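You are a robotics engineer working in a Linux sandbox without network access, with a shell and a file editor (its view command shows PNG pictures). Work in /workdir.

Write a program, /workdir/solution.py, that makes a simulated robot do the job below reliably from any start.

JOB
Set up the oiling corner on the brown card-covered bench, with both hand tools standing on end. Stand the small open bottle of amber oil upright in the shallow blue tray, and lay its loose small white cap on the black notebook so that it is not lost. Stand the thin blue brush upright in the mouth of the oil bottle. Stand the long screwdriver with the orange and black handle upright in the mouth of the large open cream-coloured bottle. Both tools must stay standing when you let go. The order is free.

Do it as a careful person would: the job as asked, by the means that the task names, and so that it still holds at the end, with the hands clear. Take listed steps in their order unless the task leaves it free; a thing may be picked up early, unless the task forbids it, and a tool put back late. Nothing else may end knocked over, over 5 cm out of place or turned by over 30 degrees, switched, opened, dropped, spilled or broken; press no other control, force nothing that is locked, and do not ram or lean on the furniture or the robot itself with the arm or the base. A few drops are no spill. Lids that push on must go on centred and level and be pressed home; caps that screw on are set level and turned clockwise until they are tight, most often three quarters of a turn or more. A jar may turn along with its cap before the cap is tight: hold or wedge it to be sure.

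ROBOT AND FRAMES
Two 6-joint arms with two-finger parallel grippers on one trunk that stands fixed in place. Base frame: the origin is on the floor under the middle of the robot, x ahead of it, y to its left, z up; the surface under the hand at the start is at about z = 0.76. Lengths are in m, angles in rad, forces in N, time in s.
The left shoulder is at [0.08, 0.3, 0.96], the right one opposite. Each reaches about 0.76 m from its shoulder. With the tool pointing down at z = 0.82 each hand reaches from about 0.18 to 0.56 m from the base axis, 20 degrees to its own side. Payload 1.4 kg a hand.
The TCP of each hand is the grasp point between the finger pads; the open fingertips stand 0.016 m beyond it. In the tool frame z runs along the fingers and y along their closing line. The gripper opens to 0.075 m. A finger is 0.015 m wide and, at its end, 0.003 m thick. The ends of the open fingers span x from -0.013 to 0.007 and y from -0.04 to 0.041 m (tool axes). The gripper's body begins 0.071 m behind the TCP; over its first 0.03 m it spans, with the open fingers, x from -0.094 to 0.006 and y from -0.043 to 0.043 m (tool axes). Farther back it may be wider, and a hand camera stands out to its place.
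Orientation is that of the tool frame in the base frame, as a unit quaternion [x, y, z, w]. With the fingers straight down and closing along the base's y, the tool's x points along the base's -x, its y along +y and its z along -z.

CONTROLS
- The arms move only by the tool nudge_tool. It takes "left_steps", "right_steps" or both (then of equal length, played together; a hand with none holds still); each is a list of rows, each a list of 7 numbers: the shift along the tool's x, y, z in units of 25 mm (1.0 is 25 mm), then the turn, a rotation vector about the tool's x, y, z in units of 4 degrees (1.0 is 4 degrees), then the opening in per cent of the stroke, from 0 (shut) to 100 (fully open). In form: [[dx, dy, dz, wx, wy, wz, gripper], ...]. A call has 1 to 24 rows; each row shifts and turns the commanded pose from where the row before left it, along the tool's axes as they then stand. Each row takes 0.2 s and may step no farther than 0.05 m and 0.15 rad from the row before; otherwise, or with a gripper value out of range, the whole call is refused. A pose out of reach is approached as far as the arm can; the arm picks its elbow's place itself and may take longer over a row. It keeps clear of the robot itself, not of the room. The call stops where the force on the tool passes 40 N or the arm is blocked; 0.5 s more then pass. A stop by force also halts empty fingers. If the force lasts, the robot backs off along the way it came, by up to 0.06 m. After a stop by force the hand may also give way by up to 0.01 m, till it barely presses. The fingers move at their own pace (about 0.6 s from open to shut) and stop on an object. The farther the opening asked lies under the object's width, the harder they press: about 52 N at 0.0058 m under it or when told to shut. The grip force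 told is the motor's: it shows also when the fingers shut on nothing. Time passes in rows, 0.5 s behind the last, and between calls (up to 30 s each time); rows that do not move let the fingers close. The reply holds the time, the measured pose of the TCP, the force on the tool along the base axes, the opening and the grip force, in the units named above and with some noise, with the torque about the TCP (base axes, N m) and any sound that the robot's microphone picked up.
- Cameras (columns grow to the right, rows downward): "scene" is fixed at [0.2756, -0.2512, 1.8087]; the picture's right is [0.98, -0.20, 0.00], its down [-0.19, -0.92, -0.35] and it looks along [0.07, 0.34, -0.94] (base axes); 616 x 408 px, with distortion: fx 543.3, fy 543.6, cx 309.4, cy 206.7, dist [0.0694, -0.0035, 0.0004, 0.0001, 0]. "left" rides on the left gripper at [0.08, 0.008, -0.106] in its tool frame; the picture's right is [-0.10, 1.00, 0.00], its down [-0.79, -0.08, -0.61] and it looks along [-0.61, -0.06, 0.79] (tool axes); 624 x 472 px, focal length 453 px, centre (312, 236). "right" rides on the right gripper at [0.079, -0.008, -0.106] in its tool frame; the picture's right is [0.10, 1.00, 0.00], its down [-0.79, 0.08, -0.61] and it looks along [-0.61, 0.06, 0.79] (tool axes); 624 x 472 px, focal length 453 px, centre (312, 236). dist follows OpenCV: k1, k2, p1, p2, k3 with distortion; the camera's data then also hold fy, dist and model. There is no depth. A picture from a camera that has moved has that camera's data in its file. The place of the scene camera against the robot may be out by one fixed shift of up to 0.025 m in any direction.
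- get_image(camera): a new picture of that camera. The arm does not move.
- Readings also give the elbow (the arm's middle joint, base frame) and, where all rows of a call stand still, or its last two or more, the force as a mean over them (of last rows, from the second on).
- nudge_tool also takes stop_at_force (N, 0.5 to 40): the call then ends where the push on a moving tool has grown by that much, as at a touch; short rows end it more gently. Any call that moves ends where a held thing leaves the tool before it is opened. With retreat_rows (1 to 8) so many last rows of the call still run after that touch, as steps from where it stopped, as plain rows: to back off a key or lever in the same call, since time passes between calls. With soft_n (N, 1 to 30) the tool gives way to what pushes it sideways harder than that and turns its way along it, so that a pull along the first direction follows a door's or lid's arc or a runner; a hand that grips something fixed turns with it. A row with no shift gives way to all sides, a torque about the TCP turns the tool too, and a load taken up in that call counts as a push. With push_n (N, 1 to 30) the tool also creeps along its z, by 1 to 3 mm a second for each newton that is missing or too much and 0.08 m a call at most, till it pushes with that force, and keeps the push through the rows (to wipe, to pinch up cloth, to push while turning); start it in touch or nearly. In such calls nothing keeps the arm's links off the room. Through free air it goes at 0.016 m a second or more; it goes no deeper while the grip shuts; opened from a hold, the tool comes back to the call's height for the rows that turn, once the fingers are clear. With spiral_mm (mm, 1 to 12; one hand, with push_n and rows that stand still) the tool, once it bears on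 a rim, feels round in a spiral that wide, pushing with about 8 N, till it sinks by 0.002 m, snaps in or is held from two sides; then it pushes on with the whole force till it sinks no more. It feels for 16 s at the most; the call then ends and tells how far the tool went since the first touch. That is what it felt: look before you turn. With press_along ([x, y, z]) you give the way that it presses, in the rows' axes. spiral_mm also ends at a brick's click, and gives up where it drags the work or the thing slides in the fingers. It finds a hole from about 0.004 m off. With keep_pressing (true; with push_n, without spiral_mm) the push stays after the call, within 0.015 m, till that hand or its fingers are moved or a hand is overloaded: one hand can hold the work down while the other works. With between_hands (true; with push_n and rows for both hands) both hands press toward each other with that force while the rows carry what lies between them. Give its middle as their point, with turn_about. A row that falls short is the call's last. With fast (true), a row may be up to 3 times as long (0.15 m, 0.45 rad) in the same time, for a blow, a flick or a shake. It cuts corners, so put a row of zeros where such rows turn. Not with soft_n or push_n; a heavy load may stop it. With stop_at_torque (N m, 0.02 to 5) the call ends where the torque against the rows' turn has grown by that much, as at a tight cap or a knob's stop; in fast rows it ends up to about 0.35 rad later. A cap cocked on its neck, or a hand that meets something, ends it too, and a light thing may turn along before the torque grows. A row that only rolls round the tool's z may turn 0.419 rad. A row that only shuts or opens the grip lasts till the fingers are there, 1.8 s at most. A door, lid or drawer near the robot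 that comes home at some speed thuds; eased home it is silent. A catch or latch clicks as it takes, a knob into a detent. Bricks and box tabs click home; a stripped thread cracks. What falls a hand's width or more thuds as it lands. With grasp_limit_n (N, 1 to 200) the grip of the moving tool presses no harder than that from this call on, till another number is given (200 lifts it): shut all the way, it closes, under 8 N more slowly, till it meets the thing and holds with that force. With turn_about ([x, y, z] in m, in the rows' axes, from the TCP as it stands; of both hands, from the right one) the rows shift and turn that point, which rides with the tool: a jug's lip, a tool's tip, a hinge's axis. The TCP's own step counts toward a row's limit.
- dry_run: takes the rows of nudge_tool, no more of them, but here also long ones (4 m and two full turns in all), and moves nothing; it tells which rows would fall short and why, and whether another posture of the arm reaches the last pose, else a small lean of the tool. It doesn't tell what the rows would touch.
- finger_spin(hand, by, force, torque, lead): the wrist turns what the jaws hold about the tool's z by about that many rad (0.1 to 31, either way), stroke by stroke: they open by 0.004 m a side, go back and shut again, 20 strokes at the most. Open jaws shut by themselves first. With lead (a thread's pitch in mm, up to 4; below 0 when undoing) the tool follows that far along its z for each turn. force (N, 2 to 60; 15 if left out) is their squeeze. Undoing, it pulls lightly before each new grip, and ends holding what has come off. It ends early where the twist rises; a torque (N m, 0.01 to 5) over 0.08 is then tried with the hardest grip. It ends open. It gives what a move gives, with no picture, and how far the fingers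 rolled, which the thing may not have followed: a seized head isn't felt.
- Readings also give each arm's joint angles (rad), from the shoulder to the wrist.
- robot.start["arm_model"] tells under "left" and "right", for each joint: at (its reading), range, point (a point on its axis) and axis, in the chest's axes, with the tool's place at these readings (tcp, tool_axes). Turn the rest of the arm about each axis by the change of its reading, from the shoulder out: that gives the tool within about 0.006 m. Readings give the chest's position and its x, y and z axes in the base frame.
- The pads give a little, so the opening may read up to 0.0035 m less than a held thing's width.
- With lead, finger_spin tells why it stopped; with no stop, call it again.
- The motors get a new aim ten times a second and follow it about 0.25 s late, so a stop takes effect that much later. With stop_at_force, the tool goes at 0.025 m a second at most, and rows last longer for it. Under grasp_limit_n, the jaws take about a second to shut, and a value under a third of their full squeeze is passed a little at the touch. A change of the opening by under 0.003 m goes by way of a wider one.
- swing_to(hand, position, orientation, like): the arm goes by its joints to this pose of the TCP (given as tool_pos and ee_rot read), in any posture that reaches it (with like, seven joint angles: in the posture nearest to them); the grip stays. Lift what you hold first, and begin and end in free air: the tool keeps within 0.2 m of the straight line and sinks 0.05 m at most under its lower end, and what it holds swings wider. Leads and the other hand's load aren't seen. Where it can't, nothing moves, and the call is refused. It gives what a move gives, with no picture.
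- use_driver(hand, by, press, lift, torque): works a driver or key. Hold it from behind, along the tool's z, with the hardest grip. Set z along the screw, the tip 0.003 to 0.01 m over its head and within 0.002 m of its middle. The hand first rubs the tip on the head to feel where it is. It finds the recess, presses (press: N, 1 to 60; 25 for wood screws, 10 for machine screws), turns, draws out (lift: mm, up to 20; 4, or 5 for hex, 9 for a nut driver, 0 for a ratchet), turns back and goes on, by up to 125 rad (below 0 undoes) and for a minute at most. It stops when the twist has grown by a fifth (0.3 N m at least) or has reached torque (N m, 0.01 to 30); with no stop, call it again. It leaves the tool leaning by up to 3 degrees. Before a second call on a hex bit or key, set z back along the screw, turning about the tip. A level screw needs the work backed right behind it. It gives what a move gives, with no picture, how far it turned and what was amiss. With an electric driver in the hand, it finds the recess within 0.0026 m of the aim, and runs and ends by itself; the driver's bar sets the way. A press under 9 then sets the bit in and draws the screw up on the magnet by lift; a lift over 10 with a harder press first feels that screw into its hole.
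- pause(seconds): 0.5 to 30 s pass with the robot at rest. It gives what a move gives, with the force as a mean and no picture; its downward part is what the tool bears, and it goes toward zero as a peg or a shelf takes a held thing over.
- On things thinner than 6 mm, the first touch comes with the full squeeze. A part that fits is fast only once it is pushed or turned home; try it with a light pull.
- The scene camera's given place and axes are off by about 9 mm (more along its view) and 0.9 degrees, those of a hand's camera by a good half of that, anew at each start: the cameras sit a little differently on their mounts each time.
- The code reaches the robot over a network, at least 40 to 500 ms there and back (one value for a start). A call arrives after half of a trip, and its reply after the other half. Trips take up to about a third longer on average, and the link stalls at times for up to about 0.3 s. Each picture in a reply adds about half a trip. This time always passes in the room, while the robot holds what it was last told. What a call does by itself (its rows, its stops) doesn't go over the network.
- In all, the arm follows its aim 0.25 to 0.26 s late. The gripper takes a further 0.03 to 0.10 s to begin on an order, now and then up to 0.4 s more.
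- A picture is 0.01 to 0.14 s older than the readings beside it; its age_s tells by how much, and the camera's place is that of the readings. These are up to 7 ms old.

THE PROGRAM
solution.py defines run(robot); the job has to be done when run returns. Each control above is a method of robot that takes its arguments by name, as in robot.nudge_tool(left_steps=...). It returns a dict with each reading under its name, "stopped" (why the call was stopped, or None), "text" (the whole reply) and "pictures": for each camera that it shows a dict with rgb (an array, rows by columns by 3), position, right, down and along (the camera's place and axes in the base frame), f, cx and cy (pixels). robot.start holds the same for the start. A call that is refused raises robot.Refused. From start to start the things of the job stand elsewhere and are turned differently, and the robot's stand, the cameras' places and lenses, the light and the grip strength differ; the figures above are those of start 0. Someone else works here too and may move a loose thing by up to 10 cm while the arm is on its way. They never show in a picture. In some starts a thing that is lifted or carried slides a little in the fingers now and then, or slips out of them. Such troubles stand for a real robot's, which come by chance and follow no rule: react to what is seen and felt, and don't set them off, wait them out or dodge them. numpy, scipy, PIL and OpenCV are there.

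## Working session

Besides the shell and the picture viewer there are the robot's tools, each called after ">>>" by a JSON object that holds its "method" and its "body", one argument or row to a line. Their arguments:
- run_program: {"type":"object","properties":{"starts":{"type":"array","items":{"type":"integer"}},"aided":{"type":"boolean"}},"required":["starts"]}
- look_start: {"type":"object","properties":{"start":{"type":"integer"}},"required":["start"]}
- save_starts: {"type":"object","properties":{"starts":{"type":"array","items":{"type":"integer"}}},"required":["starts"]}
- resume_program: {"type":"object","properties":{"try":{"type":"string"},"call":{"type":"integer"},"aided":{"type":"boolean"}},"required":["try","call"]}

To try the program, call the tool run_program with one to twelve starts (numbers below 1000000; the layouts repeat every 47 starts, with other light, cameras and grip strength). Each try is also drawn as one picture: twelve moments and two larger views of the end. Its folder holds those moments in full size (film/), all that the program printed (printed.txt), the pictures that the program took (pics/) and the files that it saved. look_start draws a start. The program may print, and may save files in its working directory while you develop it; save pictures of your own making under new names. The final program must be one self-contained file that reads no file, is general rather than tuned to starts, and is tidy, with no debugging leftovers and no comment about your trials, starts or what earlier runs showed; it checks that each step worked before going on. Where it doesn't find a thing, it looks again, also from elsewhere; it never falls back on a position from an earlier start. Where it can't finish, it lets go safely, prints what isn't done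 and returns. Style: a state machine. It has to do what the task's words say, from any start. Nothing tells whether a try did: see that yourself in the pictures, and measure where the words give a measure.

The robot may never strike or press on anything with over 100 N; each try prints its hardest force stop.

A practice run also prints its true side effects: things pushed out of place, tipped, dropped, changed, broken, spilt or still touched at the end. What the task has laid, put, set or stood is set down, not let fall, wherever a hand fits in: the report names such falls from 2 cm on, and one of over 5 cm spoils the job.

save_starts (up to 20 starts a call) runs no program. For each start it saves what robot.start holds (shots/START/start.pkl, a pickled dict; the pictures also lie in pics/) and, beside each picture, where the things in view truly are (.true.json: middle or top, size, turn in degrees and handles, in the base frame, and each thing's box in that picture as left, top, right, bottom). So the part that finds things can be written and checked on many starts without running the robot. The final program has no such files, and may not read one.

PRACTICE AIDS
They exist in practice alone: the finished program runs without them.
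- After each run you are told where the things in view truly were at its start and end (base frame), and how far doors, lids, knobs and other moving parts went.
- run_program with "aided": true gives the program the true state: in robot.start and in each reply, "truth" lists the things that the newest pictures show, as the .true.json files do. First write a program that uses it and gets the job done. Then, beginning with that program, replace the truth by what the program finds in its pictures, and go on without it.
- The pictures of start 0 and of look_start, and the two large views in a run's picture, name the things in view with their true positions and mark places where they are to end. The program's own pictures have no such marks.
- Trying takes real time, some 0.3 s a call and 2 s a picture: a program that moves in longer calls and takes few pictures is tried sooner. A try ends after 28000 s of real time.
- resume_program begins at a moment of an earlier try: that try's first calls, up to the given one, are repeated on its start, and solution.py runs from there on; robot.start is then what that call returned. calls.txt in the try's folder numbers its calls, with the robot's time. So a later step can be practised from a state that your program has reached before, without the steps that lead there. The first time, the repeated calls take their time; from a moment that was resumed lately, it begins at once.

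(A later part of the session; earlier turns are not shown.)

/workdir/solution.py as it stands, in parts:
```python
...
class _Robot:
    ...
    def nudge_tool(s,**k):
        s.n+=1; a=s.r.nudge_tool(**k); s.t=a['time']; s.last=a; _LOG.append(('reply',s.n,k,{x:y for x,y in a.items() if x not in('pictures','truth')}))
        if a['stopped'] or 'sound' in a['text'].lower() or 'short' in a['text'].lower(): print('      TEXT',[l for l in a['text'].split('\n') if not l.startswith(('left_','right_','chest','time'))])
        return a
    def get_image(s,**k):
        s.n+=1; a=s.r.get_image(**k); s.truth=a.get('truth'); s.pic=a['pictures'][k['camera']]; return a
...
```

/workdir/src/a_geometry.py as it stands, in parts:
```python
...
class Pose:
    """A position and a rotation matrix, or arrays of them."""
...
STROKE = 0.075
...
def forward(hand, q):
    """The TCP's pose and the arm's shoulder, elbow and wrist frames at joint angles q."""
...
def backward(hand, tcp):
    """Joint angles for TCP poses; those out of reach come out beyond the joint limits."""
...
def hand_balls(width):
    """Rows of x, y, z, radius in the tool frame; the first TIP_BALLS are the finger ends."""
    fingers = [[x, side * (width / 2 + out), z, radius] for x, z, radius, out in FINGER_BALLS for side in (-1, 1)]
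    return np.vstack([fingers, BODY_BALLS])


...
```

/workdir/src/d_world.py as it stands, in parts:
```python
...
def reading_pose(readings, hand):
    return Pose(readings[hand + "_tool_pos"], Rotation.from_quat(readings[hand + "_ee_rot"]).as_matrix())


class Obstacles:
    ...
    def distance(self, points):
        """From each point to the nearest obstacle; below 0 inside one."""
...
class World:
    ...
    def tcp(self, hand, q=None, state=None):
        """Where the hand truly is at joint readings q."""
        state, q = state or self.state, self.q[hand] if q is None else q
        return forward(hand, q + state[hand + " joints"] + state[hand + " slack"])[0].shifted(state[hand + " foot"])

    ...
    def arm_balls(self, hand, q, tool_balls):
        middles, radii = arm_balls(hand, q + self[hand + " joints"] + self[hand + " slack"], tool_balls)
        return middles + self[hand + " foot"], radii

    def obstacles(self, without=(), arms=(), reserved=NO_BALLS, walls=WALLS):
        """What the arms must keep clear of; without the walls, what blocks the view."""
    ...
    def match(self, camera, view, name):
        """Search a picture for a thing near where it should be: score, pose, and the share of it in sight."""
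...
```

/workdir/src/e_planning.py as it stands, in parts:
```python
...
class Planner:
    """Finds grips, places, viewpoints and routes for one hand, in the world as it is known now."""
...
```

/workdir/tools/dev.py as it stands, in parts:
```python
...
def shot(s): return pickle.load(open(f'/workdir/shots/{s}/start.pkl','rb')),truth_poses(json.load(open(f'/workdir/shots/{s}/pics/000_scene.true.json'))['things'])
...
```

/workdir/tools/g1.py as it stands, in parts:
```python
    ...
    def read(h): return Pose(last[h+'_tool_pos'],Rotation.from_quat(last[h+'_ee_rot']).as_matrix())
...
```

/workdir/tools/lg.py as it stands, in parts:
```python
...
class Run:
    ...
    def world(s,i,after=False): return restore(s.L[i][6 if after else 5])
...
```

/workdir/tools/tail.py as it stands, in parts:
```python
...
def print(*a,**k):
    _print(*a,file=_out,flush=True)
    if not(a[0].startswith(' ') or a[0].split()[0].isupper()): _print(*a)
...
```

```bash
cd /workdir; export OMP_NUM_THREADS=1 OPENBLAS_NUM_THREADS=1; cat > /tmp/a.py <<'E'
exec(open('/workdir/tools/lg.py').read())
R=Run('018_start7'); np.set_printoptions(precision=1,suppress=True)
for e in R.log:
    if e[0]=='reply' and (156<=e[1]<=163 or 256<=e[1]<=258):
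        a=e[3]; print(e[1],len(e[2].get('left_steps',[])),np.degrees(a['left_joint angles']),np.degrees(backward('left',reading_pose(a,'left'))),np.round(np.array(a['left_tool_pos'])*1e3),a['time'])
        print('    ',[l[:200] for l in a['text'].split('\n') if not l.startswith(('left_','right_','chest','time'))])
st,T=shot(7)
for j in st['arm_model']['left']['joints'] if 'joints' in st['arm_model']['left'] else [st['arm_model']['left']]: print(j)
E
python /tmp/a.py
```

```text
156 22 [ 40.5  34.    0.   80.2  30.2 107.9  21.7] [-40.5  34.   80.2  30.2 -17.8 -21.7] [479. -11. 917.] 312.2
     ["left joints allow a turn about the tool's z of: [2.443, -1.571]"]
158 21 [ 36.2  56.5   0.   36.8  76.1  67.9 -99.4] [-36.2  56.7  36.4  76.3  22.1  99.4] [483. -37. 913.] 318.4
     ["left joints allow a turn about the tool's z of: [0.175, -0.175]"]
159 16 [ 26.6  50.4   0.   32.4  75.4  70.5 -90.6] [-26.6  50.2  32.8  75.2  19.5  90.6] [546.  41. 991.] 320.5
     ['left hand out of reach, approached as far as the arm can: row 5 (row 5: joint 4 at its end (1 is at the shoulder); short by 0.036 m and 0.087 rad)', "left joints allow a turn about the tool's z of: [0.349, 0.0]"]
160 14 [ 15.2  44.1   0.   37.   78.   75.6 -78. ] [-15.2  44.   37.1  77.9  14.4  78. ] [ 558.  165. 1014.] 322.2
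     ['left hand out of reach, approached as far as the arm can: row 5 (row 5: joint 4 at its end (1 is at the shoulder); short by 0.021 m and 0.07 rad)', "left joints allow a turn about the tool's z of: [0.698, 0.0]"]
161 23 [ -9.5  27.9   0.   52.   82.4  85.1 -50.4] [ 9.5 27.8 52.1 82.4  4.9 50.4] [ 472.  389. 1056.] 324.7
     ['left hand out of reach, approached as far as the arm can: row 9 (row 9: joint 4 at its end (1 is at the shoulder); short by 0.009 m and 0.035 rad)', "left joints allow a turn about the tool's z of: [1.047, 0.0]"]
162 15 [-52.1  -6.6   0.   92.5  75.5  92.9  -2. ] [52.1 -6.6 92.6 75.4 -2.9  2. ] [ 215.  515. 1058.] 328.7
     ["left joints allow a turn about the tool's z of: [2.094, -2.269]"]
163 3 [-50.7  -7.2   0.   97.8  66.8  90.3   0.9] [50.8 -7.1 97.7 66.9 -0.2 -0.9] [ 240.  520. 1040.] 330.0
     ["left joints allow a turn about the tool's z of: [2.094, -2.094]"]
256 5 [ 53.6  57.9   0.   32.2  -6.1 116.3  -1.1] [-53.6  58.   31.9  -5.9 -26.3   1.1] [ 544. -231. 1140.] 566.1
     ["left joints allow a turn about the tool's z of: [0.349, -1.92]"]
257 1 [ 53.5  58.4   0.   33.9  -5.7 115.9  -1. ] [-53.5  58.4  34.   -5.7 -25.8   1. ] [ 546. -233. 1117.] 567.1
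     ["left joints allow a turn about the tool's z of: [0.524, -1.92]"]
258 3 [ 53.4  57.5   0.   29.2  -4.6 116.2  -1.1] [-53.4  57.5  29.   -4.5 -26.2   1.1] [ 544. -226. 1163.] 568.5
     ["left joints allow a turn about the tool's z of: [0.175, -1.92]"]
{'at': [-0.00332, 0.46304, 0.0, 1.63084, 1.04074, 1.56329, -0.00436], 'range': [[-2.58309, 3.01942], [-1.53589, 2.05949], [0.0, 0.0], [0.03491, 3.05433], [-1.53589, 1.53589], [0.03491, 3.10669], [-2.05949, 2.05949]], 'point': [[0.06, 0.3, -0.0409], [0.08, 0.3, 0.0], [0.08, 0.3, 0.0], [0.1979, 0.3004, 0.2362], [0.4401, 0.3013, 0.1658], [0.4802, 0.3014, 0.0921], [0.4409, 0.301, 0.0565]], 'axis': [[0.0, 0.0, -1.0], [-0.0034, 1.0, 0.0], [0.0, 0.0, 0.0], [-0.0034, 1.0, 0.0], [-0.0034, 1.0, 0.0], [1.0, 0.0034, 0.007], [-0.007, 0.0075, 0.9999]], 'slides': [False, False, False, False, False, False, False], 'tcp': [0.3978, 0.3001, -0.0748], 'tool_axes': [[-1.0, 0.001, -0.007], [0.0011, 1.0, -0.0075], [0.007, -0.0075, -0.9999]]}
```

```bash
cd /workdir; export OMP_NUM_THREADS=1 OPENBLAS_NUM_THREADS=1; cat > /tmp/a.py <<'E'
exec(open('/workdir/tools/lg.py').read())
R=Run('018_start7'); np.set_printoptions(precision=1,suppress=True)
W=R.world(46,True)
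m=[m for m in R.M if m[1]==158][0]
print({n:(W[n].p*1e3).round().tolist() for n in W.kinds})
print(np.degrees(W['left joints']),W['left foot']*1e3, np.degrees(W.q['right']))
for lab,q in(('meas',m[9]),('plan',m[6])):
    P=Planner(W,'left'); mid,rad=W.arm_balls('left',q,hand_balls(STROKE)); d=P.obstacles().distance(mid)-rad
    k=np.argsort(d)[:4]; print(lab,W.tcp('left',q).p*1e3,[(i,(mid[i]*1e3).round().tolist(),round(float(d[i]*1e3))) for i in k])
for t in R.L[46][7]+R.L[47][7]: print({k:v for k,v in t.items() if k in('name','centre','top','size','yaw')})
e=[e for e in R.log if e[0]=='reply' and e[1]==158][0]
aim=forward('left',m[4])[0]
for r in e[2]['left_steps']:
    aim=aim@Pose(np.array(r[:3])*.025,Rotation.from_rotvec(np.array(r[3:6])*np.radians(4)).as_matrix()); print(np.degrees(backward('left',aim)),aim.p*1e3)
print(e[3]['text'])
E
python /tmp/a.py
```

```text
{'tray': [462.0, 13.0, 761.0], 'basket': [619.0, 197.0, 762.0], 'notebook': [292.0, 252.0, 761.0], 'glue': [566.0, -229.0, 759.0], 'oil': [467.0, 20.0, 766.0], 'cap': [295.0, 253.0, 775.0], 'screwdriver': [292.0, 10.0, 774.0], 'brush': [467.0, 19.0, 837.0], 'tape': [423.0, -197.0, 761.0], 'shoe': [655.0, -45.0, 761.0]}
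[ 0.5  0.8  0.8  4.4  1.4 -1.5] [16.6  8.5  6.3] [-50.6  -7.1  98.   66.5   0.4   0.9]
meas [480.9 -14.6 904.6] [(np.int64(0), [453.0, 9.0, 890.0], 12), (np.int64(2), [454.0, 14.0, 901.0], 18), (np.int64(4), [445.0, 5.0, 905.0], 29), (np.int64(6), [455.0, 19.0, 916.0], 29)]
plan [456.9   3.2 901.9] [(np.int64(0), [427.0, 28.0, 892.0], 34), (np.int64(2), [430.0, 32.0, 904.0], 38), (np.int64(1), [484.0, -25.0, 892.0], 40), (np.int64(3), [488.0, -21.0, 904.0], 43)]
{'name': 'small oil bottle', 'centre': [0.473, 0.016, 0.814], 'size': [0.052, 0.052, 0.098], 'yaw': 139.0}
{'name': 'bobbin tray', 'centre': [0.47, 0.01, 0.769], 'size': [0.11, 0.075, 0.016], 'yaw': 90.0}
{'name': 'small lint brush', 'centre': [0.474, 0.014, 0.825], 'size': [0.111, 0.009, 0.009], 'yaw': 179.0}
{'name': 'cross screwdriver', 'centre': [0.299, 0.007, 0.777], 'size': [0.204, 0.034, 0.031], 'yaw': 103.0}
{'name': 'large glue bottle', 'centre': [0.573, -0.231, 0.846], 'size': [0.088, 0.07, 0.172], 'yaw': 0.0}
{'name': 'lid', 'centre': [0.302, 0.247, 0.781], 'size': [0.028, 0.028, 0.014], 'yaw': 132.0}
{'name': 'tally book', 'centre': [0.299, 0.248, 0.768], 'size': [0.155, 0.21, 0.013], 'yaw': 161.0}
{'name': 'strap snippet', 'centre': [0.378, -0.012, 0.762]}
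{'name': 'shoe upper', 'centre': [0.692, -0.039, 0.802]}
{'name': 'shoe upper', 'centre': [0.691, -0.039, 0.799]}
{'name': 'shoe upper', 'centre': [0.689, -0.039, 0.796]}
{'name': 'shoe upper', 'centre': [0.688, -0.039, 0.793]}
{'name': 'shoe upper', 'centre': [0.686, -0.039, 0.791]}
{'name': 'shoe upper', 'centre': [0.685, -0.039, 0.788]}
{'name': 'shoe upper', 'centre': [0.684, -0.039, 0.785]}
{'name': 'shoe upper', 'centre': [0.682, -0.039, 0.783]}
{'name': 'small oil bottle', 'centre': [0.473, 0.016, 0.814], 'size': [0.052, 0.052, 0.098], 'yaw': 139.0}
{'name': 'bobbin tray', 'centre': [0.47, 0.01, 0.769], 'size': [0.11, 0.075, 0.016], 'yaw': 90.0}
{'name': 'small lint brush', 'centre': [0.474, 0.014, 0.825], 'size': [0.111, 0.009, 0.009], 'yaw': 179.0}
{'name': 'cross screwdriver', 'centre': [0.299, 0.007, 0.777], 'size': [0.204, 0.034, 0.031], 'yaw': 103.0}
{'name': 'large glue bottle', 'centre': [0.573, -0.231, 0.846], 'size': [0.088, 0.07, 0.172], 'yaw': 0.0}
{'name': 'lid', 'centre': [0.302, 0.247, 0.781], 'size': [0.028, 0.028, 0.014], 'yaw': 132.0}
{'name': 'tally book', 'centre': [0.299, 0.248, 0.768], 'size': [0.155, 0.21, 0.013], 'yaw': 161.0}
[-40.6  34.6  79.6  31.2 -16.6 -19.2] [475.6 -12.  912.6]
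[-40.8  35.4  77.   33.7 -14.2 -13.5] [473.8 -15.5 916.2]
[-40.9  36.2  74.4  36.2 -11.9  -7.8] [471.8 -18.7 919.6]
[-41.   37.   72.   38.7  -9.6  -2.1] [469.8 -21.6 923.1]
[-41.1  37.8  69.5  41.2  -7.2   3.7] [467.8 -24.4 926.6]
[-41.2  38.6  67.1  43.7  -4.9   9.4] [465.8 -27.4 930.2]
[-41.4  39.3  64.7  46.2  -2.5  15.2] [463.9 -30.4 933.9]
[-41.4  40.3  62.5  48.8  -0.5  21.2] [462.4 -31.6 935. ]
[-41.   41.4  60.5  51.4   1.2  27.2] [463.  -28.8 933.7]
[-41.   42.5  58.5  54.    2.9  33.3] [461.9 -28.5 932.5]
[-40.9  43.7  56.5  56.7   4.6  39.5] [460.7 -28.6 931.3]
[-40.9  44.8  54.4  59.4   6.4  45.7] [459.5 -29.1 930.2]
[-40.8  46.   52.3  62.1   8.1  51.9] [458.2 -30.1 929.2]
[-40.8  47.1  50.2  64.8   9.9  58.2] [456.6 -31.4 928.2]
[-40.6  48.4  48.1  67.6  11.7  64.6] [455.5 -32.3 926.6]
[-39.7  50.1  45.9  70.6  13.8  71.1] [457.2 -29.  922. ]
[-38.8  51.7  43.6  73.5  15.8  77.6] [458.5 -26.1 917.6]
[-38.   53.4  41.4  76.5  17.9  84.1] [459.3 -23.7 913.4]
[-37.1  55.1  39.2  79.4  19.9  90.5] [459.7 -21.5 909.4]
[-36.2  56.7  36.9  82.4  22.   97. ] [459.7 -19.8 905.8]
[-35.9  57.4  36.   83.6  22.8  99.6] [459.5 -19.1 904.4]
time: 318.4
left_tool_pos: [0.483, -0.0374, 0.9126]
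left_ee_rot: [0.912, 0.353, -0.115, 0.177]
left_ft_force: [-12.3, 7.4, -6.2]
left_wrist_torque: [-0.48, -0.75, 0.06]
left_width: 0.0746
left_gripper_force: 0.1
left_joint angles: [0.632, 0.986, 0.0, 0.642, 1.328, 1.185, -1.735]
left_elbow: [0.2539, 0.1581, 1.1061]
right_tool_pos: [0.2405, -0.5201, 1.0392]
right_ee_rot: [0.426, 0.883, -0.085, 0.176]
right_ft_force: [2.7, -2.2, 2.5]
right_wrist_torque: [-0.04, 0.03, 0.0]
right_width: 0.0335
right_gripper_force: 0.1
right_joint angles: [-0.885, -0.124, 0.0, 1.71, 1.162, 1.576, 0.014]
right_elbow: [0.0519, -0.29, 1.2219]
left joints allow a turn about the tool's z of: [0.175, -0.175]
chest position: [-0.0, -0.0001, 0.96]
chest axes: [[1.0, 0.0, 0.0], [0.0, 1.0, 0.0], [0.0, 0.0, 1.0]]
```

```bash
cd /workdir; export OMP_NUM_THREADS=1 OPENBLAS_NUM_THREADS=1; sed -n 155,162p runs/018_start7/calls.txt | cut -c1-160; cat > /tmp/a.py <<'E'
exec(open('/workdir/tools/lg.py').read())
R=Run('018_start7')
e=[e for e in R.log if e[0]=='reply' and e[1]==158][0]
open('/workdir/solution.py','w').write('''import numpy as np
ROWS=%r
def show(a):
    print(a['time'],np.degrees(a['left_joint angles']).round(1),a['left_tool_pos'],a['left_ft_force'],a['left_wrist_torque'],a['stopped'],[l[:150] for l in a['text'].split('\\n') if not l.startswith(('left_','right_','chest','time'))])
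def run(robot):
    show(robot.nudge_tool(left_steps=ROWS[:15]))
    for r in ROWS[15:]:
        show(robot.nudge_tool(left_steps=[r]))
    show(robot.pause(seconds=2))
    robot.get_image(camera='scene'); robot.get_image(camera='left')
'''%(e[2]['left_steps'],))
E
python /tmp/a.py
```

```text
155 306.1 s get_image
156 312.2 s nudge_tool
157 312.4 s get_image
158 318.4 s nudge_tool
159 320.5 s nudge_tool
160 322.2 s nudge_tool
161 324.7 s nudge_tool
162 328.7 s nudge_tool
```

>>> {"method": "resume_program", "body": {
  "try": "018_start7",
  "call": 157,
  "aided": true
}}

```text
start 7: the program ran to its end; ended at 323 s after 10 calls; force stops 0; side effects: none; picture: runs/019_start7/film.png
truly, at the start (base frame, m): small oil bottle middle [0.613, -0.141, 0.809], turned 113.0 degrees; bobbin tray middle [0.47, 0.01, 0.769], turned 90.0 degrees; small lint brush middle [0.405, -0.028, 0.766], turned -98.0 degrees; cross screwdriver middle [0.299, 0.007, 0.777], turned 103.0 degrees; large glue bottle middle [0.573, -0.231, 0.846], turned 0.0 degrees; lid middle [0.37, 0.06, 0.768], turned 90.0 degrees; tally book middle [0.299, 0.248, 0.768], turned 161.0 degrees; masking tape roll middle [0.432, -0.2, 0.782], turned 90.0 degrees; shoe upper middle [0.578, 0.211, 0.829], its own corners [[0.586, 0.293, 0.813], [0.522, 0.272, 0.814], [0.567, 0.112, 0.813], [0.644, 0.137, 0.811]], 100% lying open; shoe upper middle [0.577, 0.211, 0.826], its own corners [[0.586, 0.293, 0.811], [0.522, 0.272, 0.81], [0.567, 0.112, 0.81], [0.643, 0.137, 0.809]], 100% lying open; shoe upper middle [0.577, 0.211, 0.824], its own corners [[0.586, 0.293, 0.807], [0.522, 0.272, 0.808], [0.567, 0.112, 0.807], [0.643, 0.137, 0.807]], 100% lying open; shoe upper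 middle [0.577, 0.211, 0.821], its own corners [[0.586, 0.293, 0.805], [0.522, 0.272, 0.805], [0.567, 0.112, 0.804], [0.643, 0.137, 0.804]], 100% lying open; shoe upper middle [0.578, 0.211, 0.818], its own corners [[0.586, 0.293, 0.802], [0.522, 0.272, 0.802], [0.568, 0.112, 0.802], [0.643, 0.137, 0.802]], 100% lying open; shoe upper middle [0.578, 0.211, 0.816], its own corners [[0.586, 0.293, 0.8], [0.523, 0.272, 0.8], [0.568, 0.112, 0.8], [0.643, 0.137, 0.8]], 100% lying open; red basket middle [0.627, 0.196, 0.814], turned 108.0 degrees; black insole board pack middle [0.627, 0.196, 0.782], turned 108.0 degrees
truly, at the end (base frame, m): small oil bottle middle [0.473, 0.016, 0.814], turned 139.0 degrees; bobbin tray middle [0.47, 0.01, 0.769], turned 90.0 degrees; small lint brush middle [0.474, 0.014, 0.825], turned 179.0 degrees; cross screwdriver middle [0.299, 0.007, 0.777], turned 103.0 degrees; large glue bottle middle [0.573, -0.231, 0.846], turned 0.0 degrees; tally book middle [0.299, 0.248, 0.768], turned 161.0 degrees; strap snippet middle [0.378, -0.012, 0.762], its own corners [[0.386, -0.021, 0.762], [0.383, -0.002, 0.762], [0.369, -0.004, 0.762], [0.372, -0.023, 0.762]], 100% lying open; shoe upper middle [0.692, -0.039, 0.802], its own corners [[0.769, -0.064, 0.776], [0.761, 0.004, 0.777], [0.596, -0.008, 0.789], [0.606, -0.089, 0.786]], 98% lying open; shoe upper middle [0.691, -0.039, 0.799], its own corners [[0.768, -0.064, 0.774], [0.76, 0.004, 0.775], [0.595, -0.008, 0.786], [0.604, -0.089, 0.783]], 97% lying open; shoe upper middle [0.689, -0.039, 0.796], its own corners [[0.766, -0.064, 0.772], [0.759, 0.003, 0.773], [0.594, -0.008, 0.782], [0.603, -0.089, 0.779]], 95% lying open; shoe upper middle [0.688, -0.039, 0.793], its own corners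 [[0.765, -0.064, 0.77], [0.758, 0.003, 0.771], [0.593, -0.008, 0.778], [0.602, -0.089, 0.775]], 96% lying open; shoe upper middle [0.686, -0.039, 0.791], its own corners [[0.764, -0.064, 0.768], [0.757, 0.003, 0.768], [0.591, -0.008, 0.774], [0.6, -0.089, 0.772]], 97% lying open; shoe upper middle [0.685, -0.039, 0.788], its own corners [[0.763, -0.064, 0.766], [0.756, 0.002, 0.766], [0.59, -0.009, 0.77], [0.599, -0.089, 0.769]], 96% lying open; shoe upper middle [0.684, -0.039, 0.785], its own corners [[0.762, -0.064, 0.764], [0.755, 0.002, 0.764], [0.589, -0.009, 0.766], [0.598, -0.088, 0.766]], 97% lying open; shoe upper middle [0.682, -0.039, 0.783], its own corners [[0.761, -0.064, 0.762], [0.754, 0.002, 0.762], [0.588, -0.009, 0.763], [0.596, -0.088, 0.763]], 95% lying open; masking tape roll middle [0.432, -0.2, 0.782], turned 90.0 degrees
316.1 [ 40.8  47.8   0.   48.4  67.2  78.7 -64.3] [0.4554, -0.0334, 0.9303] [0.1, -1.7, 0.7] [0.04, -0.06, 0.06] None ["left joints allow a turn about the tool's z of: [0.873, -0.698]"]
316.9 [ 39.9  49.3   0.   46.4  70.1  76.6 -71. ] [0.4572, -0.0291, 0.9263] [-8.2, 6.8, -1.8] [-0.04, -0.09, 0.05] None ["left joints allow a turn about the tool's z of: [0.698, -0.524]"]
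317.7 [ 39.   51.4   0.   43.3  73.7  74.7 -77.2] [0.4589, -0.0263, 0.9221] [-10.0, 6.7, -3.5] [0.04, -0.07, 0.08] None ["left joints allow a turn about the tool's z of: [0.698, -0.349]"]
318.4 [ 38.2  52.9   0.   41.4  76.5  72.6 -83.9] [0.4591, -0.0237, 0.9172] [-9.0, 5.7, -2.7] [0.02, -0.07, 0.03] None ["left joints allow a turn about the tool's z of: [0.524, -0.349]"]
319.2 [ 37.2  54.8   0.   38.7  77.   70.7 -90.6] [0.4696, -0.0285, 0.9152] [-11.4, 7.9, -3.8] [-0.18, -0.28, 0.07] None ["left joints allow a turn about the tool's z of: [0.349, -0.175]"]
319.9 [ 36.4  55.6   0.   38.   76.7  68.4 -96.7] [0.4766, -0.0324, 0.9136] [-2.2, -1.0, -1.5] [-0.28, -0.51, 0.03] None ["left joints allow a turn about the tool's z of: [0.349, -0.175]"]
320.7 [ 36.   56.7   0.   36.3  75.9  67.5 -99.5] [0.485, -0.0381, 0.9135] [-13.8, 8.4, -5.9] [-0.51, -0.82, 0.08] None ["left joints allow a turn about the tool's z of: [0.175, -0.175]"]
323.3 [ 36.   56.9   0.   35.8  75.8  67.5 -99.5] [0.4866, -0.0394, 0.9147] [-10.2, 5.0, -5.1] [-0.58, -0.81, -0.01] None []
```

```bash
cd /workdir; ls runs/019_start7/pics runs/019_start7/film | tail -30; python - <<'E'
import cv2,glob,numpy as np
f=sorted(glob.glob('/workdir/runs/019_start7/pics/*.png'))[-2:]
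a=[cv2.imread(x) for x in f]; print(f)
s=[x for x,n in zip(a,f) if 'scene' in n][0]; l=[x for x,n in zip(a,f) if 'left' in n][0]
s=cv2.resize(s[60:296,150:462],None,fx=2,fy=2,interpolation=cv2.INTER_CUBIC)
cv2.imwrite('/workdir/viz/a.png',np.hstack([s,l]))
E
```

```text
runs/019_start7/film:
00_0s.png
01_24s.png
02_47s.png
03_70s.png
04_96s.png
05_116s.png
06_148s.png
07_184s.png
08_216s.png
09_258s.png
10_306s.png
11_323s.png

runs/019_start7/pics:
189_left.json
189_left.png
199_scene.json
199_scene.png
200_left.json
200_left.png
['/workdir/runs/019_start7/pics/199_scene.png', '/workdir/runs/019_start7/pics/200_left.png']
```

View /workdir/runs/019_start7/film.png

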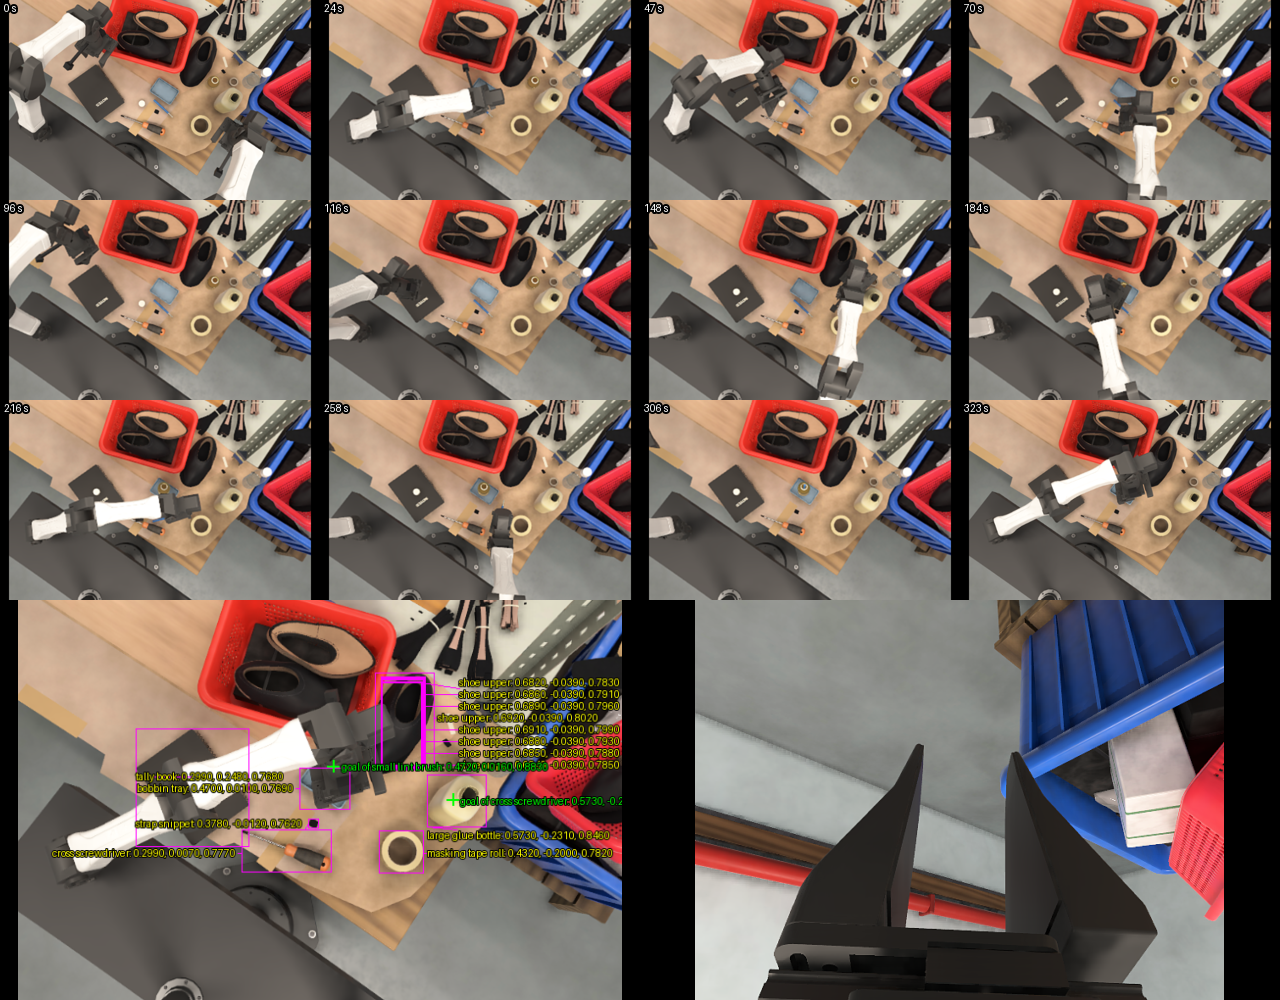

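View /workdir/viz/a.png

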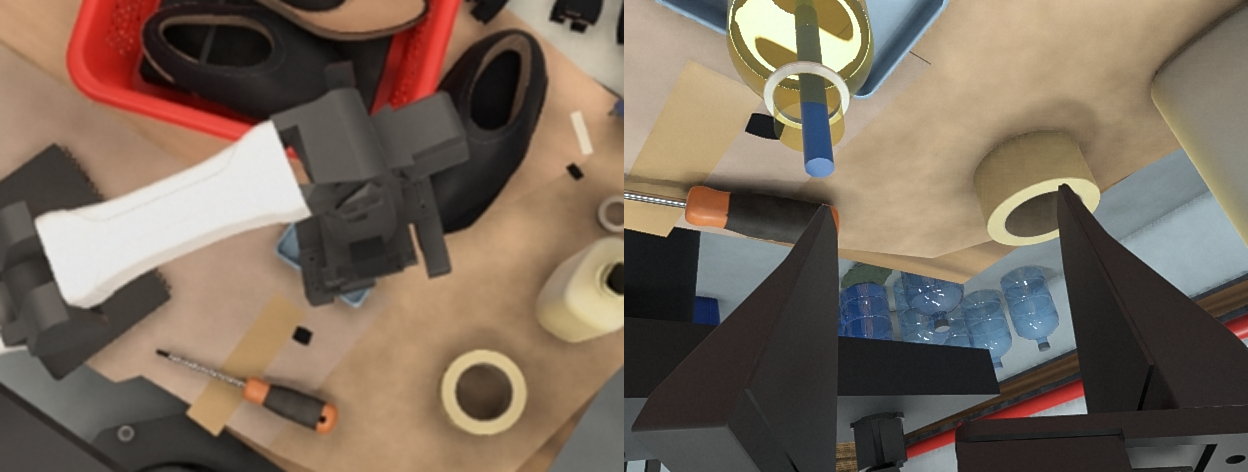

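```bash
cd /workdir; export OMP_NUM_THREADS=1 OPENBLAS_NUM_THREADS=1; cat > /tmp/a.py <<'E'
exec(open('/workdir/tools/lg.py').read())
np.set_printoptions(formatter={'float':lambda x:'%6.1f'%x})
rows=[]
for d in sorted(glob.glob('/workdir/runs/01[5678]_*')):
    if not glob.glob(d+'/log.pkl'): continue
    R=Run(d.split('/')[-1]); W=R.world(len(R.L)-1,True); last=None
    for m in R.M:
        if np.degrees(m[6][3])>74 or np.degrees(m[6][3])<-74:
            key=(m[2],tuple((np.degrees(m[6])/8).round()))
            if key==last: continue
            last=key
            rows.append((np.degrees(m[6][3]+W[m[2]+' joints'][3]),d.split('/')[-1],m[1],m[2][0],np.degrees(m[6]),np.degrees(m[9]-m[6])[3],np.degrees(m[7]-m[9])[3],m[11]))
for r in sorted(rows,key=lambda r:-r[0])[:48]: print('%.1f'%r[0],r[1],r[2],r[3],r[4],'miss4 %.1f aim-q %.1f w%.0f'%(r[5],r[6],r[7]*1e3))
E
python /tmp/a.py
```

```text
90.1 015_start1 3 r [  -0.2   25.5   67.6   86.5   -0.5   -0.3] miss4 -1.9 aim-q 0.2 w75
89.1 015_start9 3 r [   0.2   25.4   67.8   86.6    0.3   -0.4] miss4 -0.2 aim-q 0.4 w75
88.9 015_start1 1 l [  -0.3   25.3   67.9   86.4   -0.5    0.2] miss4 -0.2 aim-q 0.4 w75
88.0 017_start23 164 l [  -8.5   50.5   62.4   82.2   69.7  -75.0] miss4 -3.9 aim-q 0.2 w75
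87.9 018_start7 158 l [ -36.0   56.9   36.4   83.3   22.5   99.4] miss4 -7.0 aim-q 0.2 w75
87.4 015_start12 3 r [   0.3   25.4   67.8   86.9    0.5   -0.1] miss4 0.3 aim-q -0.0 w75
87.3 015_start9 1 l [  -0.3   25.4   67.6   87.1    0.5    0.3] miss4 -0.2 aim-q 0.5 w75
87.2 018_start18 26 r [  53.5   45.0   76.1   83.1   24.1  -86.6] miss4 -0.1 aim-q 0.3 w75
86.7 015_start3 3 r [ -55.0   24.1   70.1   85.7    0.6  -55.0] miss4 -0.0 aim-q 0.3 w75
85.4 015_start9 84 r [  51.5   59.5   39.4   82.9   43.4  -64.9] miss4 0.2 aim-q 0.0 w75
85.3 015_start1 33 r [  51.9   55.5   49.2   81.7   54.0 -107.1] miss4 0.8 aim-q -0.5 w75
84.8 016_start9 24 r [  28.2   57.4   53.3   82.3   -7.2  -82.4] miss4 0.1 aim-q 0.2 w75
84.7 015_start3 1 l [  -0.2   25.7   65.9   89.0   -0.3    0.2] miss4 -1.4 aim-q 1.6 w75
84.7 017_start14 165 r [   3.8   41.0   59.6   83.3  -50.8   27.6] miss4 -0.1 aim-q 0.4 w75
83.8 017_start17 16 l [ -64.3   62.5   32.8   82.6    7.4  107.9] miss4 -0.4 aim-q 0.6 w75
83.6 018_start18 176 r [  64.7   54.1   77.9   79.5   53.7  -57.8] miss4 -0.3 aim-q 0.6 w75
83.5 017_start3 119 r [ -15.1   33.5   95.5   83.1  -67.0  -25.1] miss4 0.5 aim-q -0.3 w75
83.1 017_start14 12 l [ -59.6   65.4   34.3   82.4  -24.9 -110.5] miss4 0.6 aim-q -0.3 w75
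82.8 015_start12 1 l [  -0.3    3.9   95.0   80.7   -0.2    0.2] miss4 0.1 aim-q 0.2 w75
82.8 015_start3 188 r [  38.4   52.1   51.2   81.7   42.3  -77.6] miss4 -0.3 aim-q 0.5 w75
82.5 018_start7 31 r [  23.1   55.9   66.4   82.9  -48.7  110.6] miss4 -0.5 aim-q 0.7 w75
82.5 017_start17 134 r [  30.1   47.8   54.9   81.7   27.0   95.9] miss4 0.6 aim-q -0.4 w74
82.0 016_start12 117 r [   1.4   37.1   75.3   82.8  -54.3   45.5] miss4 0.9 aim-q -0.7 w75
81.8 017_start3 27 r [  37.9   43.0   82.8   81.4  -10.4   33.2] miss4 0.1 aim-q 0.1 w75
81.7 016_start12 24 r [  51.0   49.5   73.0   82.5    3.9 -104.1] miss4 -0.3 aim-q 0.6 w75
81.7 017_start14 21 r [  19.3   46.4   44.3   80.3    9.4  103.5] miss4 -1.0 aim-q 1.3 w75
81.6 016_start3 121 r [   0.2   20.8   81.8   80.2  -43.5  -49.4] miss4 0.7 aim-q -0.5 w75
81.5 018_start13 174 r [  -0.7   42.2   60.3   79.9  -64.6   93.4] miss4 0.1 aim-q 0.1 w74
81.5 017_start17 115 l [ -15.1   60.0   39.6   80.3   56.4 -107.1] miss4 0.3 aim-q -0.0 w75
81.2 016_start12 120 r [  -2.8   21.5   74.5   82.0  -41.8 -101.4] miss4 -0.4 aim-q 0.2 w75
80.8 018_start7 139 l [  -2.2   46.9   62.8   76.2   60.0  -48.4] miss4 -0.5 aim-q 0.7 w75
80.5 017_start23 15 l [ -63.9   48.5   54.4   74.7    4.0   94.6] miss4 0.3 aim-q -0.0 w75
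80.3 017_start9 24 r [  34.1   53.5   60.2   78.2    6.5 -100.6] miss4 0.0 aim-q 0.2 w75
80.3 017_start11 31 r [ -17.0   40.3   93.6   78.6  -32.9  107.8] miss4 -0.3 aim-q 0.5 w75
80.2 018_start4 194 r [ -37.1   -8.9  111.4   82.0  -55.7   11.6] miss4 -0.4 aim-q 0.7 w75
80.1 017_start14 167 r [   7.5   35.0   59.9   78.7  -40.2  -97.2] miss4 -0.1 aim-q 0.4 w75
79.9 017_start3 117 r [  -2.7   31.9   79.6   79.5  -45.0   30.0] miss4 0.5 aim-q -0.3 w75
79.9 017_start23 24 r [  44.5   53.5   52.5   80.0    5.6  -89.1] miss4 0.6 aim-q -0.4 w75
79.8 015_start1 28 l [ -44.2   54.1   51.7   77.3   23.0  -32.7] miss4 0.6 aim-q -0.3 w75
79.8 017_start14 24 r [  35.2   53.4   62.4   78.3   -1.5  -42.4] miss4 0.1 aim-q -0.3 w75
79.6 018_start18 12 l [ -69.7   59.4   40.7   79.9  -14.6  110.9] miss4 0.3 aim-q -0.0 w75
79.4 017_start14 253 r [  19.1   27.0   60.5   78.0   17.5   98.2] miss4 -0.6 aim-q 0.9 w75
79.4 018_start4 88 l [ -26.0   36.7   49.3   83.3   12.8   95.9] miss4 -0.2 aim-q 0.4 w75
79.2 017_start3 23 r [ -31.0   31.2  105.3   78.8  -30.3   95.0] miss4 0.4 aim-q -0.2 w75
79.2 017_start9 15 l [ -49.1   59.8   41.9   80.9    7.4   94.7] miss4 0.8 aim-q -0.6 w75
79.1 017_start17 22 r [  50.9   55.1   75.8   78.3   73.3  -81.8] miss4 -0.8 aim-q 1.1 w75
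78.9 018_start7 254 r [  -9.2   31.0   47.0   79.2  -34.5  -95.2] miss4 -0.3 aim-q 0.6 w75
78.7 017_start3 203 r [  45.3   42.2   64.6   78.3   33.2   80.1] miss4 0.0 aim-q 0.2 w75
```

```bash
cd /workdir; export OMP_NUM_THREADS=1 OPENBLAS_NUM_THREADS=1; python - <<'E'
s=open('/workdir/solution.py').read()
s=s[:s.index('def run')]+'''def run(robot):
    a=robot.nudge_tool(left_steps=ROWS); show(a)
    for k in range(2):
        a=robot.swing_to(hand='left',position=list(a['left_tool_pos']),orientation=list(a['left_ee_rot']),like=list(a['left_joint angles'])); show(a); print(a['left_width'])
    a=robot.nudge_tool(left_steps=[[0,0,0,0,0,0,100]]); show(a)
    a=robot.nudge_tool(left_steps=[[0,0,-.4,0,0,0,100]]); show(a)
    for k in range(2):
        a=robot.swing_to(hand='left',position=list(a['left_tool_pos']),orientation=list(a['left_ee_rot']),like=list(a['left_joint angles'])); show(a)
    a=robot.nudge_tool(left_steps=[[0,0,0,0,0,0,100]]); show(a)
    print(a['right_tool_pos'],a['right_width'])
    a=robot.swing_to(hand='right',position=list(a['right_tool_pos']),orientation=list(a['right_ee_rot']),like=list(a['right_joint angles'])); print(a['right_tool_pos'],a['right_width'],a['time'])
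'''
open('/workdir/solution.py','w').write(s)
E
```

```text
(no output)
```

>>> {"method": "resume_program", "body": {
  "try": "018_start7",
  "call": 157,
  "aided": true
}}

```text
start 7: the program ran to its end; ended at 323 s after 9 calls; force stops 0; side effects: none; picture: runs/020_start7/film.png
truly, at the start (base frame, m): small oil bottle middle [0.613, -0.141, 0.809], turned 113.0 degrees; bobbin tray middle [0.47, 0.01, 0.769], turned 90.0 degrees; small lint brush middle [0.405, -0.028, 0.766], turned -98.0 degrees; cross screwdriver middle [0.299, 0.007, 0.777], turned 103.0 degrees; large glue bottle middle [0.573, -0.231, 0.846], turned 0.0 degrees; lid middle [0.37, 0.06, 0.768], turned 90.0 degrees; tally book middle [0.299, 0.248, 0.768], turned 161.0 degrees; masking tape roll middle [0.432, -0.2, 0.782], turned 90.0 degrees; shoe upper middle [0.578, 0.211, 0.829], its own corners [[0.586, 0.293, 0.813], [0.522, 0.272, 0.814], [0.567, 0.112, 0.813], [0.644, 0.137, 0.811]], 100% lying open; shoe upper middle [0.577, 0.211, 0.826], its own corners [[0.586, 0.293, 0.811], [0.522, 0.272, 0.81], [0.567, 0.112, 0.81], [0.643, 0.137, 0.809]], 100% lying open; shoe upper middle [0.577, 0.211, 0.824], its own corners [[0.586, 0.293, 0.807], [0.522, 0.272, 0.808], [0.567, 0.112, 0.807], [0.643, 0.137, 0.807]], 100% lying open; shoe upper middle [0.577, 0.211, 0.821], its own corners [[0.586, 0.293, 0.805], [0.522, 0.272, 0.805], [0.567, 0.112, 0.804], [0.643, 0.137, 0.804]], 100% lying open; shoe upper middle [0.578, 0.211, 0.818], its own corners [[0.586, 0.293, 0.802], [0.522, 0.272, 0.802], [0.568, 0.112, 0.802], [0.643, 0.137, 0.802]], 100% lying open; shoe upper middle [0.578, 0.211, 0.816], its own corners [[0.586, 0.293, 0.8],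 [0.523, 0.272, 0.8], [0.568, 0.112, 0.8], [0.643, 0.137, 0.8]], 100% lying open; red basket middle [0.627, 0.196, 0.814], turned 108.0 degrees; black insole board pack middle [0.627, 0.196, 0.782], turned 108.0 degrees
truly, at the end (base frame, m): small oil bottle middle [0.473, 0.016, 0.814], turned 139.0 degrees; bobbin tray middle [0.47, 0.01, 0.769], turned 90.0 degrees; small lint brush middle [0.474, 0.014, 0.825], turned 179.0 degrees; cross screwdriver middle [0.299, 0.007, 0.777], turned 103.0 degrees; large glue bottle middle [0.573, -0.231, 0.846], turned 0.0 degrees; tally book middle [0.299, 0.248, 0.768], turned 161.0 degrees; strap snippet middle [0.378, -0.012, 0.762], its own corners [[0.386, -0.021, 0.762], [0.383, -0.002, 0.762], [0.369, -0.004, 0.762], [0.372, -0.023, 0.762]], 100% lying open; shoe upper middle [0.692, -0.039, 0.802], its own corners [[0.769, -0.064, 0.776], [0.761, 0.004, 0.777], [0.596, -0.008, 0.789], [0.606, -0.089, 0.786]], 98% lying open; shoe upper middle [0.691, -0.039, 0.799], its own corners [[0.768, -0.064, 0.774], [0.76, 0.004, 0.775], [0.595, -0.008, 0.786], [0.604, -0.089, 0.783]], 97% lying open; shoe upper middle [0.689, -0.039, 0.796], its own corners [[0.766, -0.064, 0.772], [0.759, 0.003, 0.773], [0.594, -0.008, 0.782], [0.603, -0.089, 0.779]], 95% lying open; shoe upper middle [0.688, -0.039, 0.793], its own corners [[0.765, -0.064, 0.77], [0.758, 0.003, 0.771], [0.593, -0.008, 0.778], [0.602, -0.089, 0.775]], 96% lying open; shoe upper middle [0.686, -0.039, 0.791], its own corners [[0.764, -0.064, 0.768], [0.757, 0.003, 0.768], [0.591, -0.008, 0.774], [0.6, -0.089, 0.772]], 97% lying open; shoe upper middle [0.685, -0.039, 0.788], its own corners [[0.763, -0.064, 0.766], [0.756, 0.002, 0.766], [0.59, -0.009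, 0.77], [0.599, -0.089, 0.769]], 96% lying open; shoe upper middle [0.684, -0.039, 0.785], its own corners [[0.762, -0.064, 0.764], [0.755, 0.002, 0.764], [0.589, -0.009, 0.766], [0.598, -0.088, 0.766]], 97% lying open; shoe upper middle [0.682, -0.039, 0.783], its own corners [[0.761, -0.064, 0.762], [0.754, 0.002, 0.762], [0.588, -0.009, 0.763], [0.596, -0.088, 0.763]], 95% lying open; sole-shaped cloth blank middle [0.665, -0.041, 0.761], its own corners [[0.762, -0.077, 0.761], [0.753, 0.014, 0.761], [0.568, -0.005, 0.761], [0.578, -0.096, 0.761]], 100% lying open
317.2 [ 36.1  56.3   0.   37.2  76.2  67.6 -99.2] [0.4818, -0.0358, 0.912] [-12.9, 6.2, -6.3] [-0.46, -0.69, 0.05] None ["left joints allow a turn about the tool's z of: [0.175, -0.175]"]
318.0 [ 36.   56.6   0.   36.9  75.8  67.7 -99.3] [0.484, -0.0366, 0.9109] [9.5, -6.6, 1.8] [0.1, 0.03, 0.1] None []
0.0746
318.8 [ 36.   56.4   0.   37.1  75.7  67.7 -99.3] [0.4839, -0.0367, 0.912] [-10.4, 6.7, -2.1] [-0.02, -0.06, 0.06] None []
0.0746
319.6 [ 36.1  56.4   0.   37.   75.7  67.7 -99.3] [0.4841, -0.0371, 0.9126] [-4.9, 4.5, -1.2] [-0.01, -0.09, 0.01] None ["left joints allow a turn about the tool's z of: [0.175, -0.175]"]
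320.3 [ 35.7  56.2   0.   34.6  75.2  67.7 -99.6] [0.4943, -0.0401, 0.928] [-4.0, 0.8, -1.5] [-0.2, -0.35, 0.03] None ["left joints allow a turn about the tool's z of: [0.175, -0.175]"]
321.1 [ 35.7  56.8   0.   34.3  75.1  67.8 -99.6] [0.4954, -0.0413, 0.9246] [6.2, -4.4, 1.8] [-0.03, -0.03, 0.02] None []
321.9 [ 35.8  56.6   0.   34.1  74.9  67.8 -99.6] [0.4961, -0.0425, 0.9273] [5.2, -3.0, 1.5] [-0.02, 0.02, -0.04] None []
322.6 [ 35.8  56.7   0.   34.1  74.9  67.8 -99.6] [0.4962, -0.0423, 0.927] [0.3, 0.0, 0.4] [0.0, -0.01, -0.01] None ["left joints allow a turn about the tool's z of: [0.175, -0.175]"]
[0.2401, -0.5202, 1.0393] 0.0335
[0.2401, -0.5202, 1.0392] 0.0335 323.4
```

```bash
cd /workdir; export OMP_NUM_THREADS=1 OPENBLAS_NUM_THREADS=1
cat > tools/t_absent.py <<'E'
import re,glob,sys
n0=0
for f in sorted(x for a in sys.argv[1:] for x in glob.glob('/workdir/runs/%s*/dev.txt'%a)):
    st='';L=[]
    for l in open(f):
        if l[0].isupper(): st=' '.join(l.split()[:2]); L=[]
        m=re.match(r'\s+L(\d+) c\d+ (\w) (.*)',l)
        if m and st.startswith('REACH'):
            L.append(re.findall(r'(\w{3})([-+!])(-?[\d.]+)/([\d.]+)',m[3]))
            if len(L)==2:
                n0+=1; seen={n for x in L for n,s,_,_ in x if s!='-'}
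                bad=[(k,n,sc,sh) for k,x in enumerate(L) for n,s,sc,sh in x if n not in seen and float(sh)>=.4]
                if bad: print(f.split('/')[-2],st,'L'+m[1],bad)
print(n0)
E
python tools/t_absent.py 016 017 018
```

```text
018_start10 REACH brush L50 [(1, 'scr', '0.49', '0.5')]
018_start16 REACH oil L22 [(1, 'glu', '0.61', '0.7')]
018_start16 REACH oil L25 [(1, 'glu', '0.56', '0.7')]
018_start16 REACH oil L28 [(1, 'glu', '0.58', '0.7')]
018_start16 REACH brush L34 [(1, 'glu', '0.57', '0.7')]
018_start16 REACH brush L37 [(1, 'glu', '0.56', '0.7')]
018_start16 REACH brush L40 [(1, 'glu', '0.58', '0.7')]
018_start5 REACH screwdriver L66 [(1, 'scr', '0.39', '0.7')]
110
```

```bash
cd /workdir; ls runs/018_start16 runs/018_start16/pics | head -30; grep -n -B3 -A3 "L22\|L25" runs/018_start16/dev.txt | cut -c1-150; tail -5 runs/018_start16/dev.txt | cut -c1-150; python - <<'E'
import cv2,glob,numpy as np
f=sorted(x for x in glob.glob('/workdir/runs/018_start16/pics/*.png') if '/000' not in x); print(len(f))
if len(f)>22: cv2.imwrite('/workdir/viz/a.png',np.hstack([cv2.resize(cv2.imread(f[21]),(713,472)),cv2.imread(f[22])]))
E
```

```text
runs/018_start16:
dev.txt
pics
printed.txt
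solution.py

runs/018_start16/pics:
000_left.json
000_left.png
000_right.json
000_right.png
000_scene.json
000_scene.png
006_scene.json
006_scene.png
007_scene.json
007_scene.png
010_left.json
010_left.png
013_left.json
013_left.png
015_left.json
015_left.png
018_left.json
018_left.png
022_left.json
022_left.png
027_right.json
027_right.png
030_right.json
45-PLAN oil c61 t128 cpu20  
46-REACH oil c61 t128 cpu23 right glue m1.52 w27 tilt40 
47-   L21 c64 s tra+0.95/1.0 not+1.00/1.0 oil-0.34/0.2 cap+0.93/1.0 scr+0.83/1.0 bru+0.90/1.0
48:   L22 c65 r glu-0.61/0.7
49-reach: the cream bottle is not where it was
50-RECOVER oil c65 t137 cpu25  
51-CHOOSE oil c65 t137 cpu25  
--
54-PLAN oil c67 t144 cpu25  
55-REACH oil c67 t144 cpu27 right glue m1.52 w27 tilt40 
56-   L24 c69 s tra+0.95/1.0 not+1.00/1.0 oil-0.36/0.2 cap+0.94/1.0 scr+0.83/1.0 bru+0.89/1.0
57:   L25 c70 r glu-0.56/0.7
58-reach: the cream bottle is not where it was
59-RECOVER oil c70 t151 cpu29  
60-CHOOSE oil c70 t151 cpu29  
   L59 c161 l glu+0.77/0.8 oil+0.88/0.4 scr+0.92/0.7
CHOOSE screwdriver c161 t374 cpu94  lean 11.1
   L60 c164 s tra+0.95/1.0 not+1.00/1.0 glu+0.87/0.7 oil+0.65/0.8 cap+0.95/1.0 scr+0.77/0.8 bru+0.90/1.0
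FIND brush c164 t393 cpu138  
PLAN brush c164 t393 cpu138  
61
```

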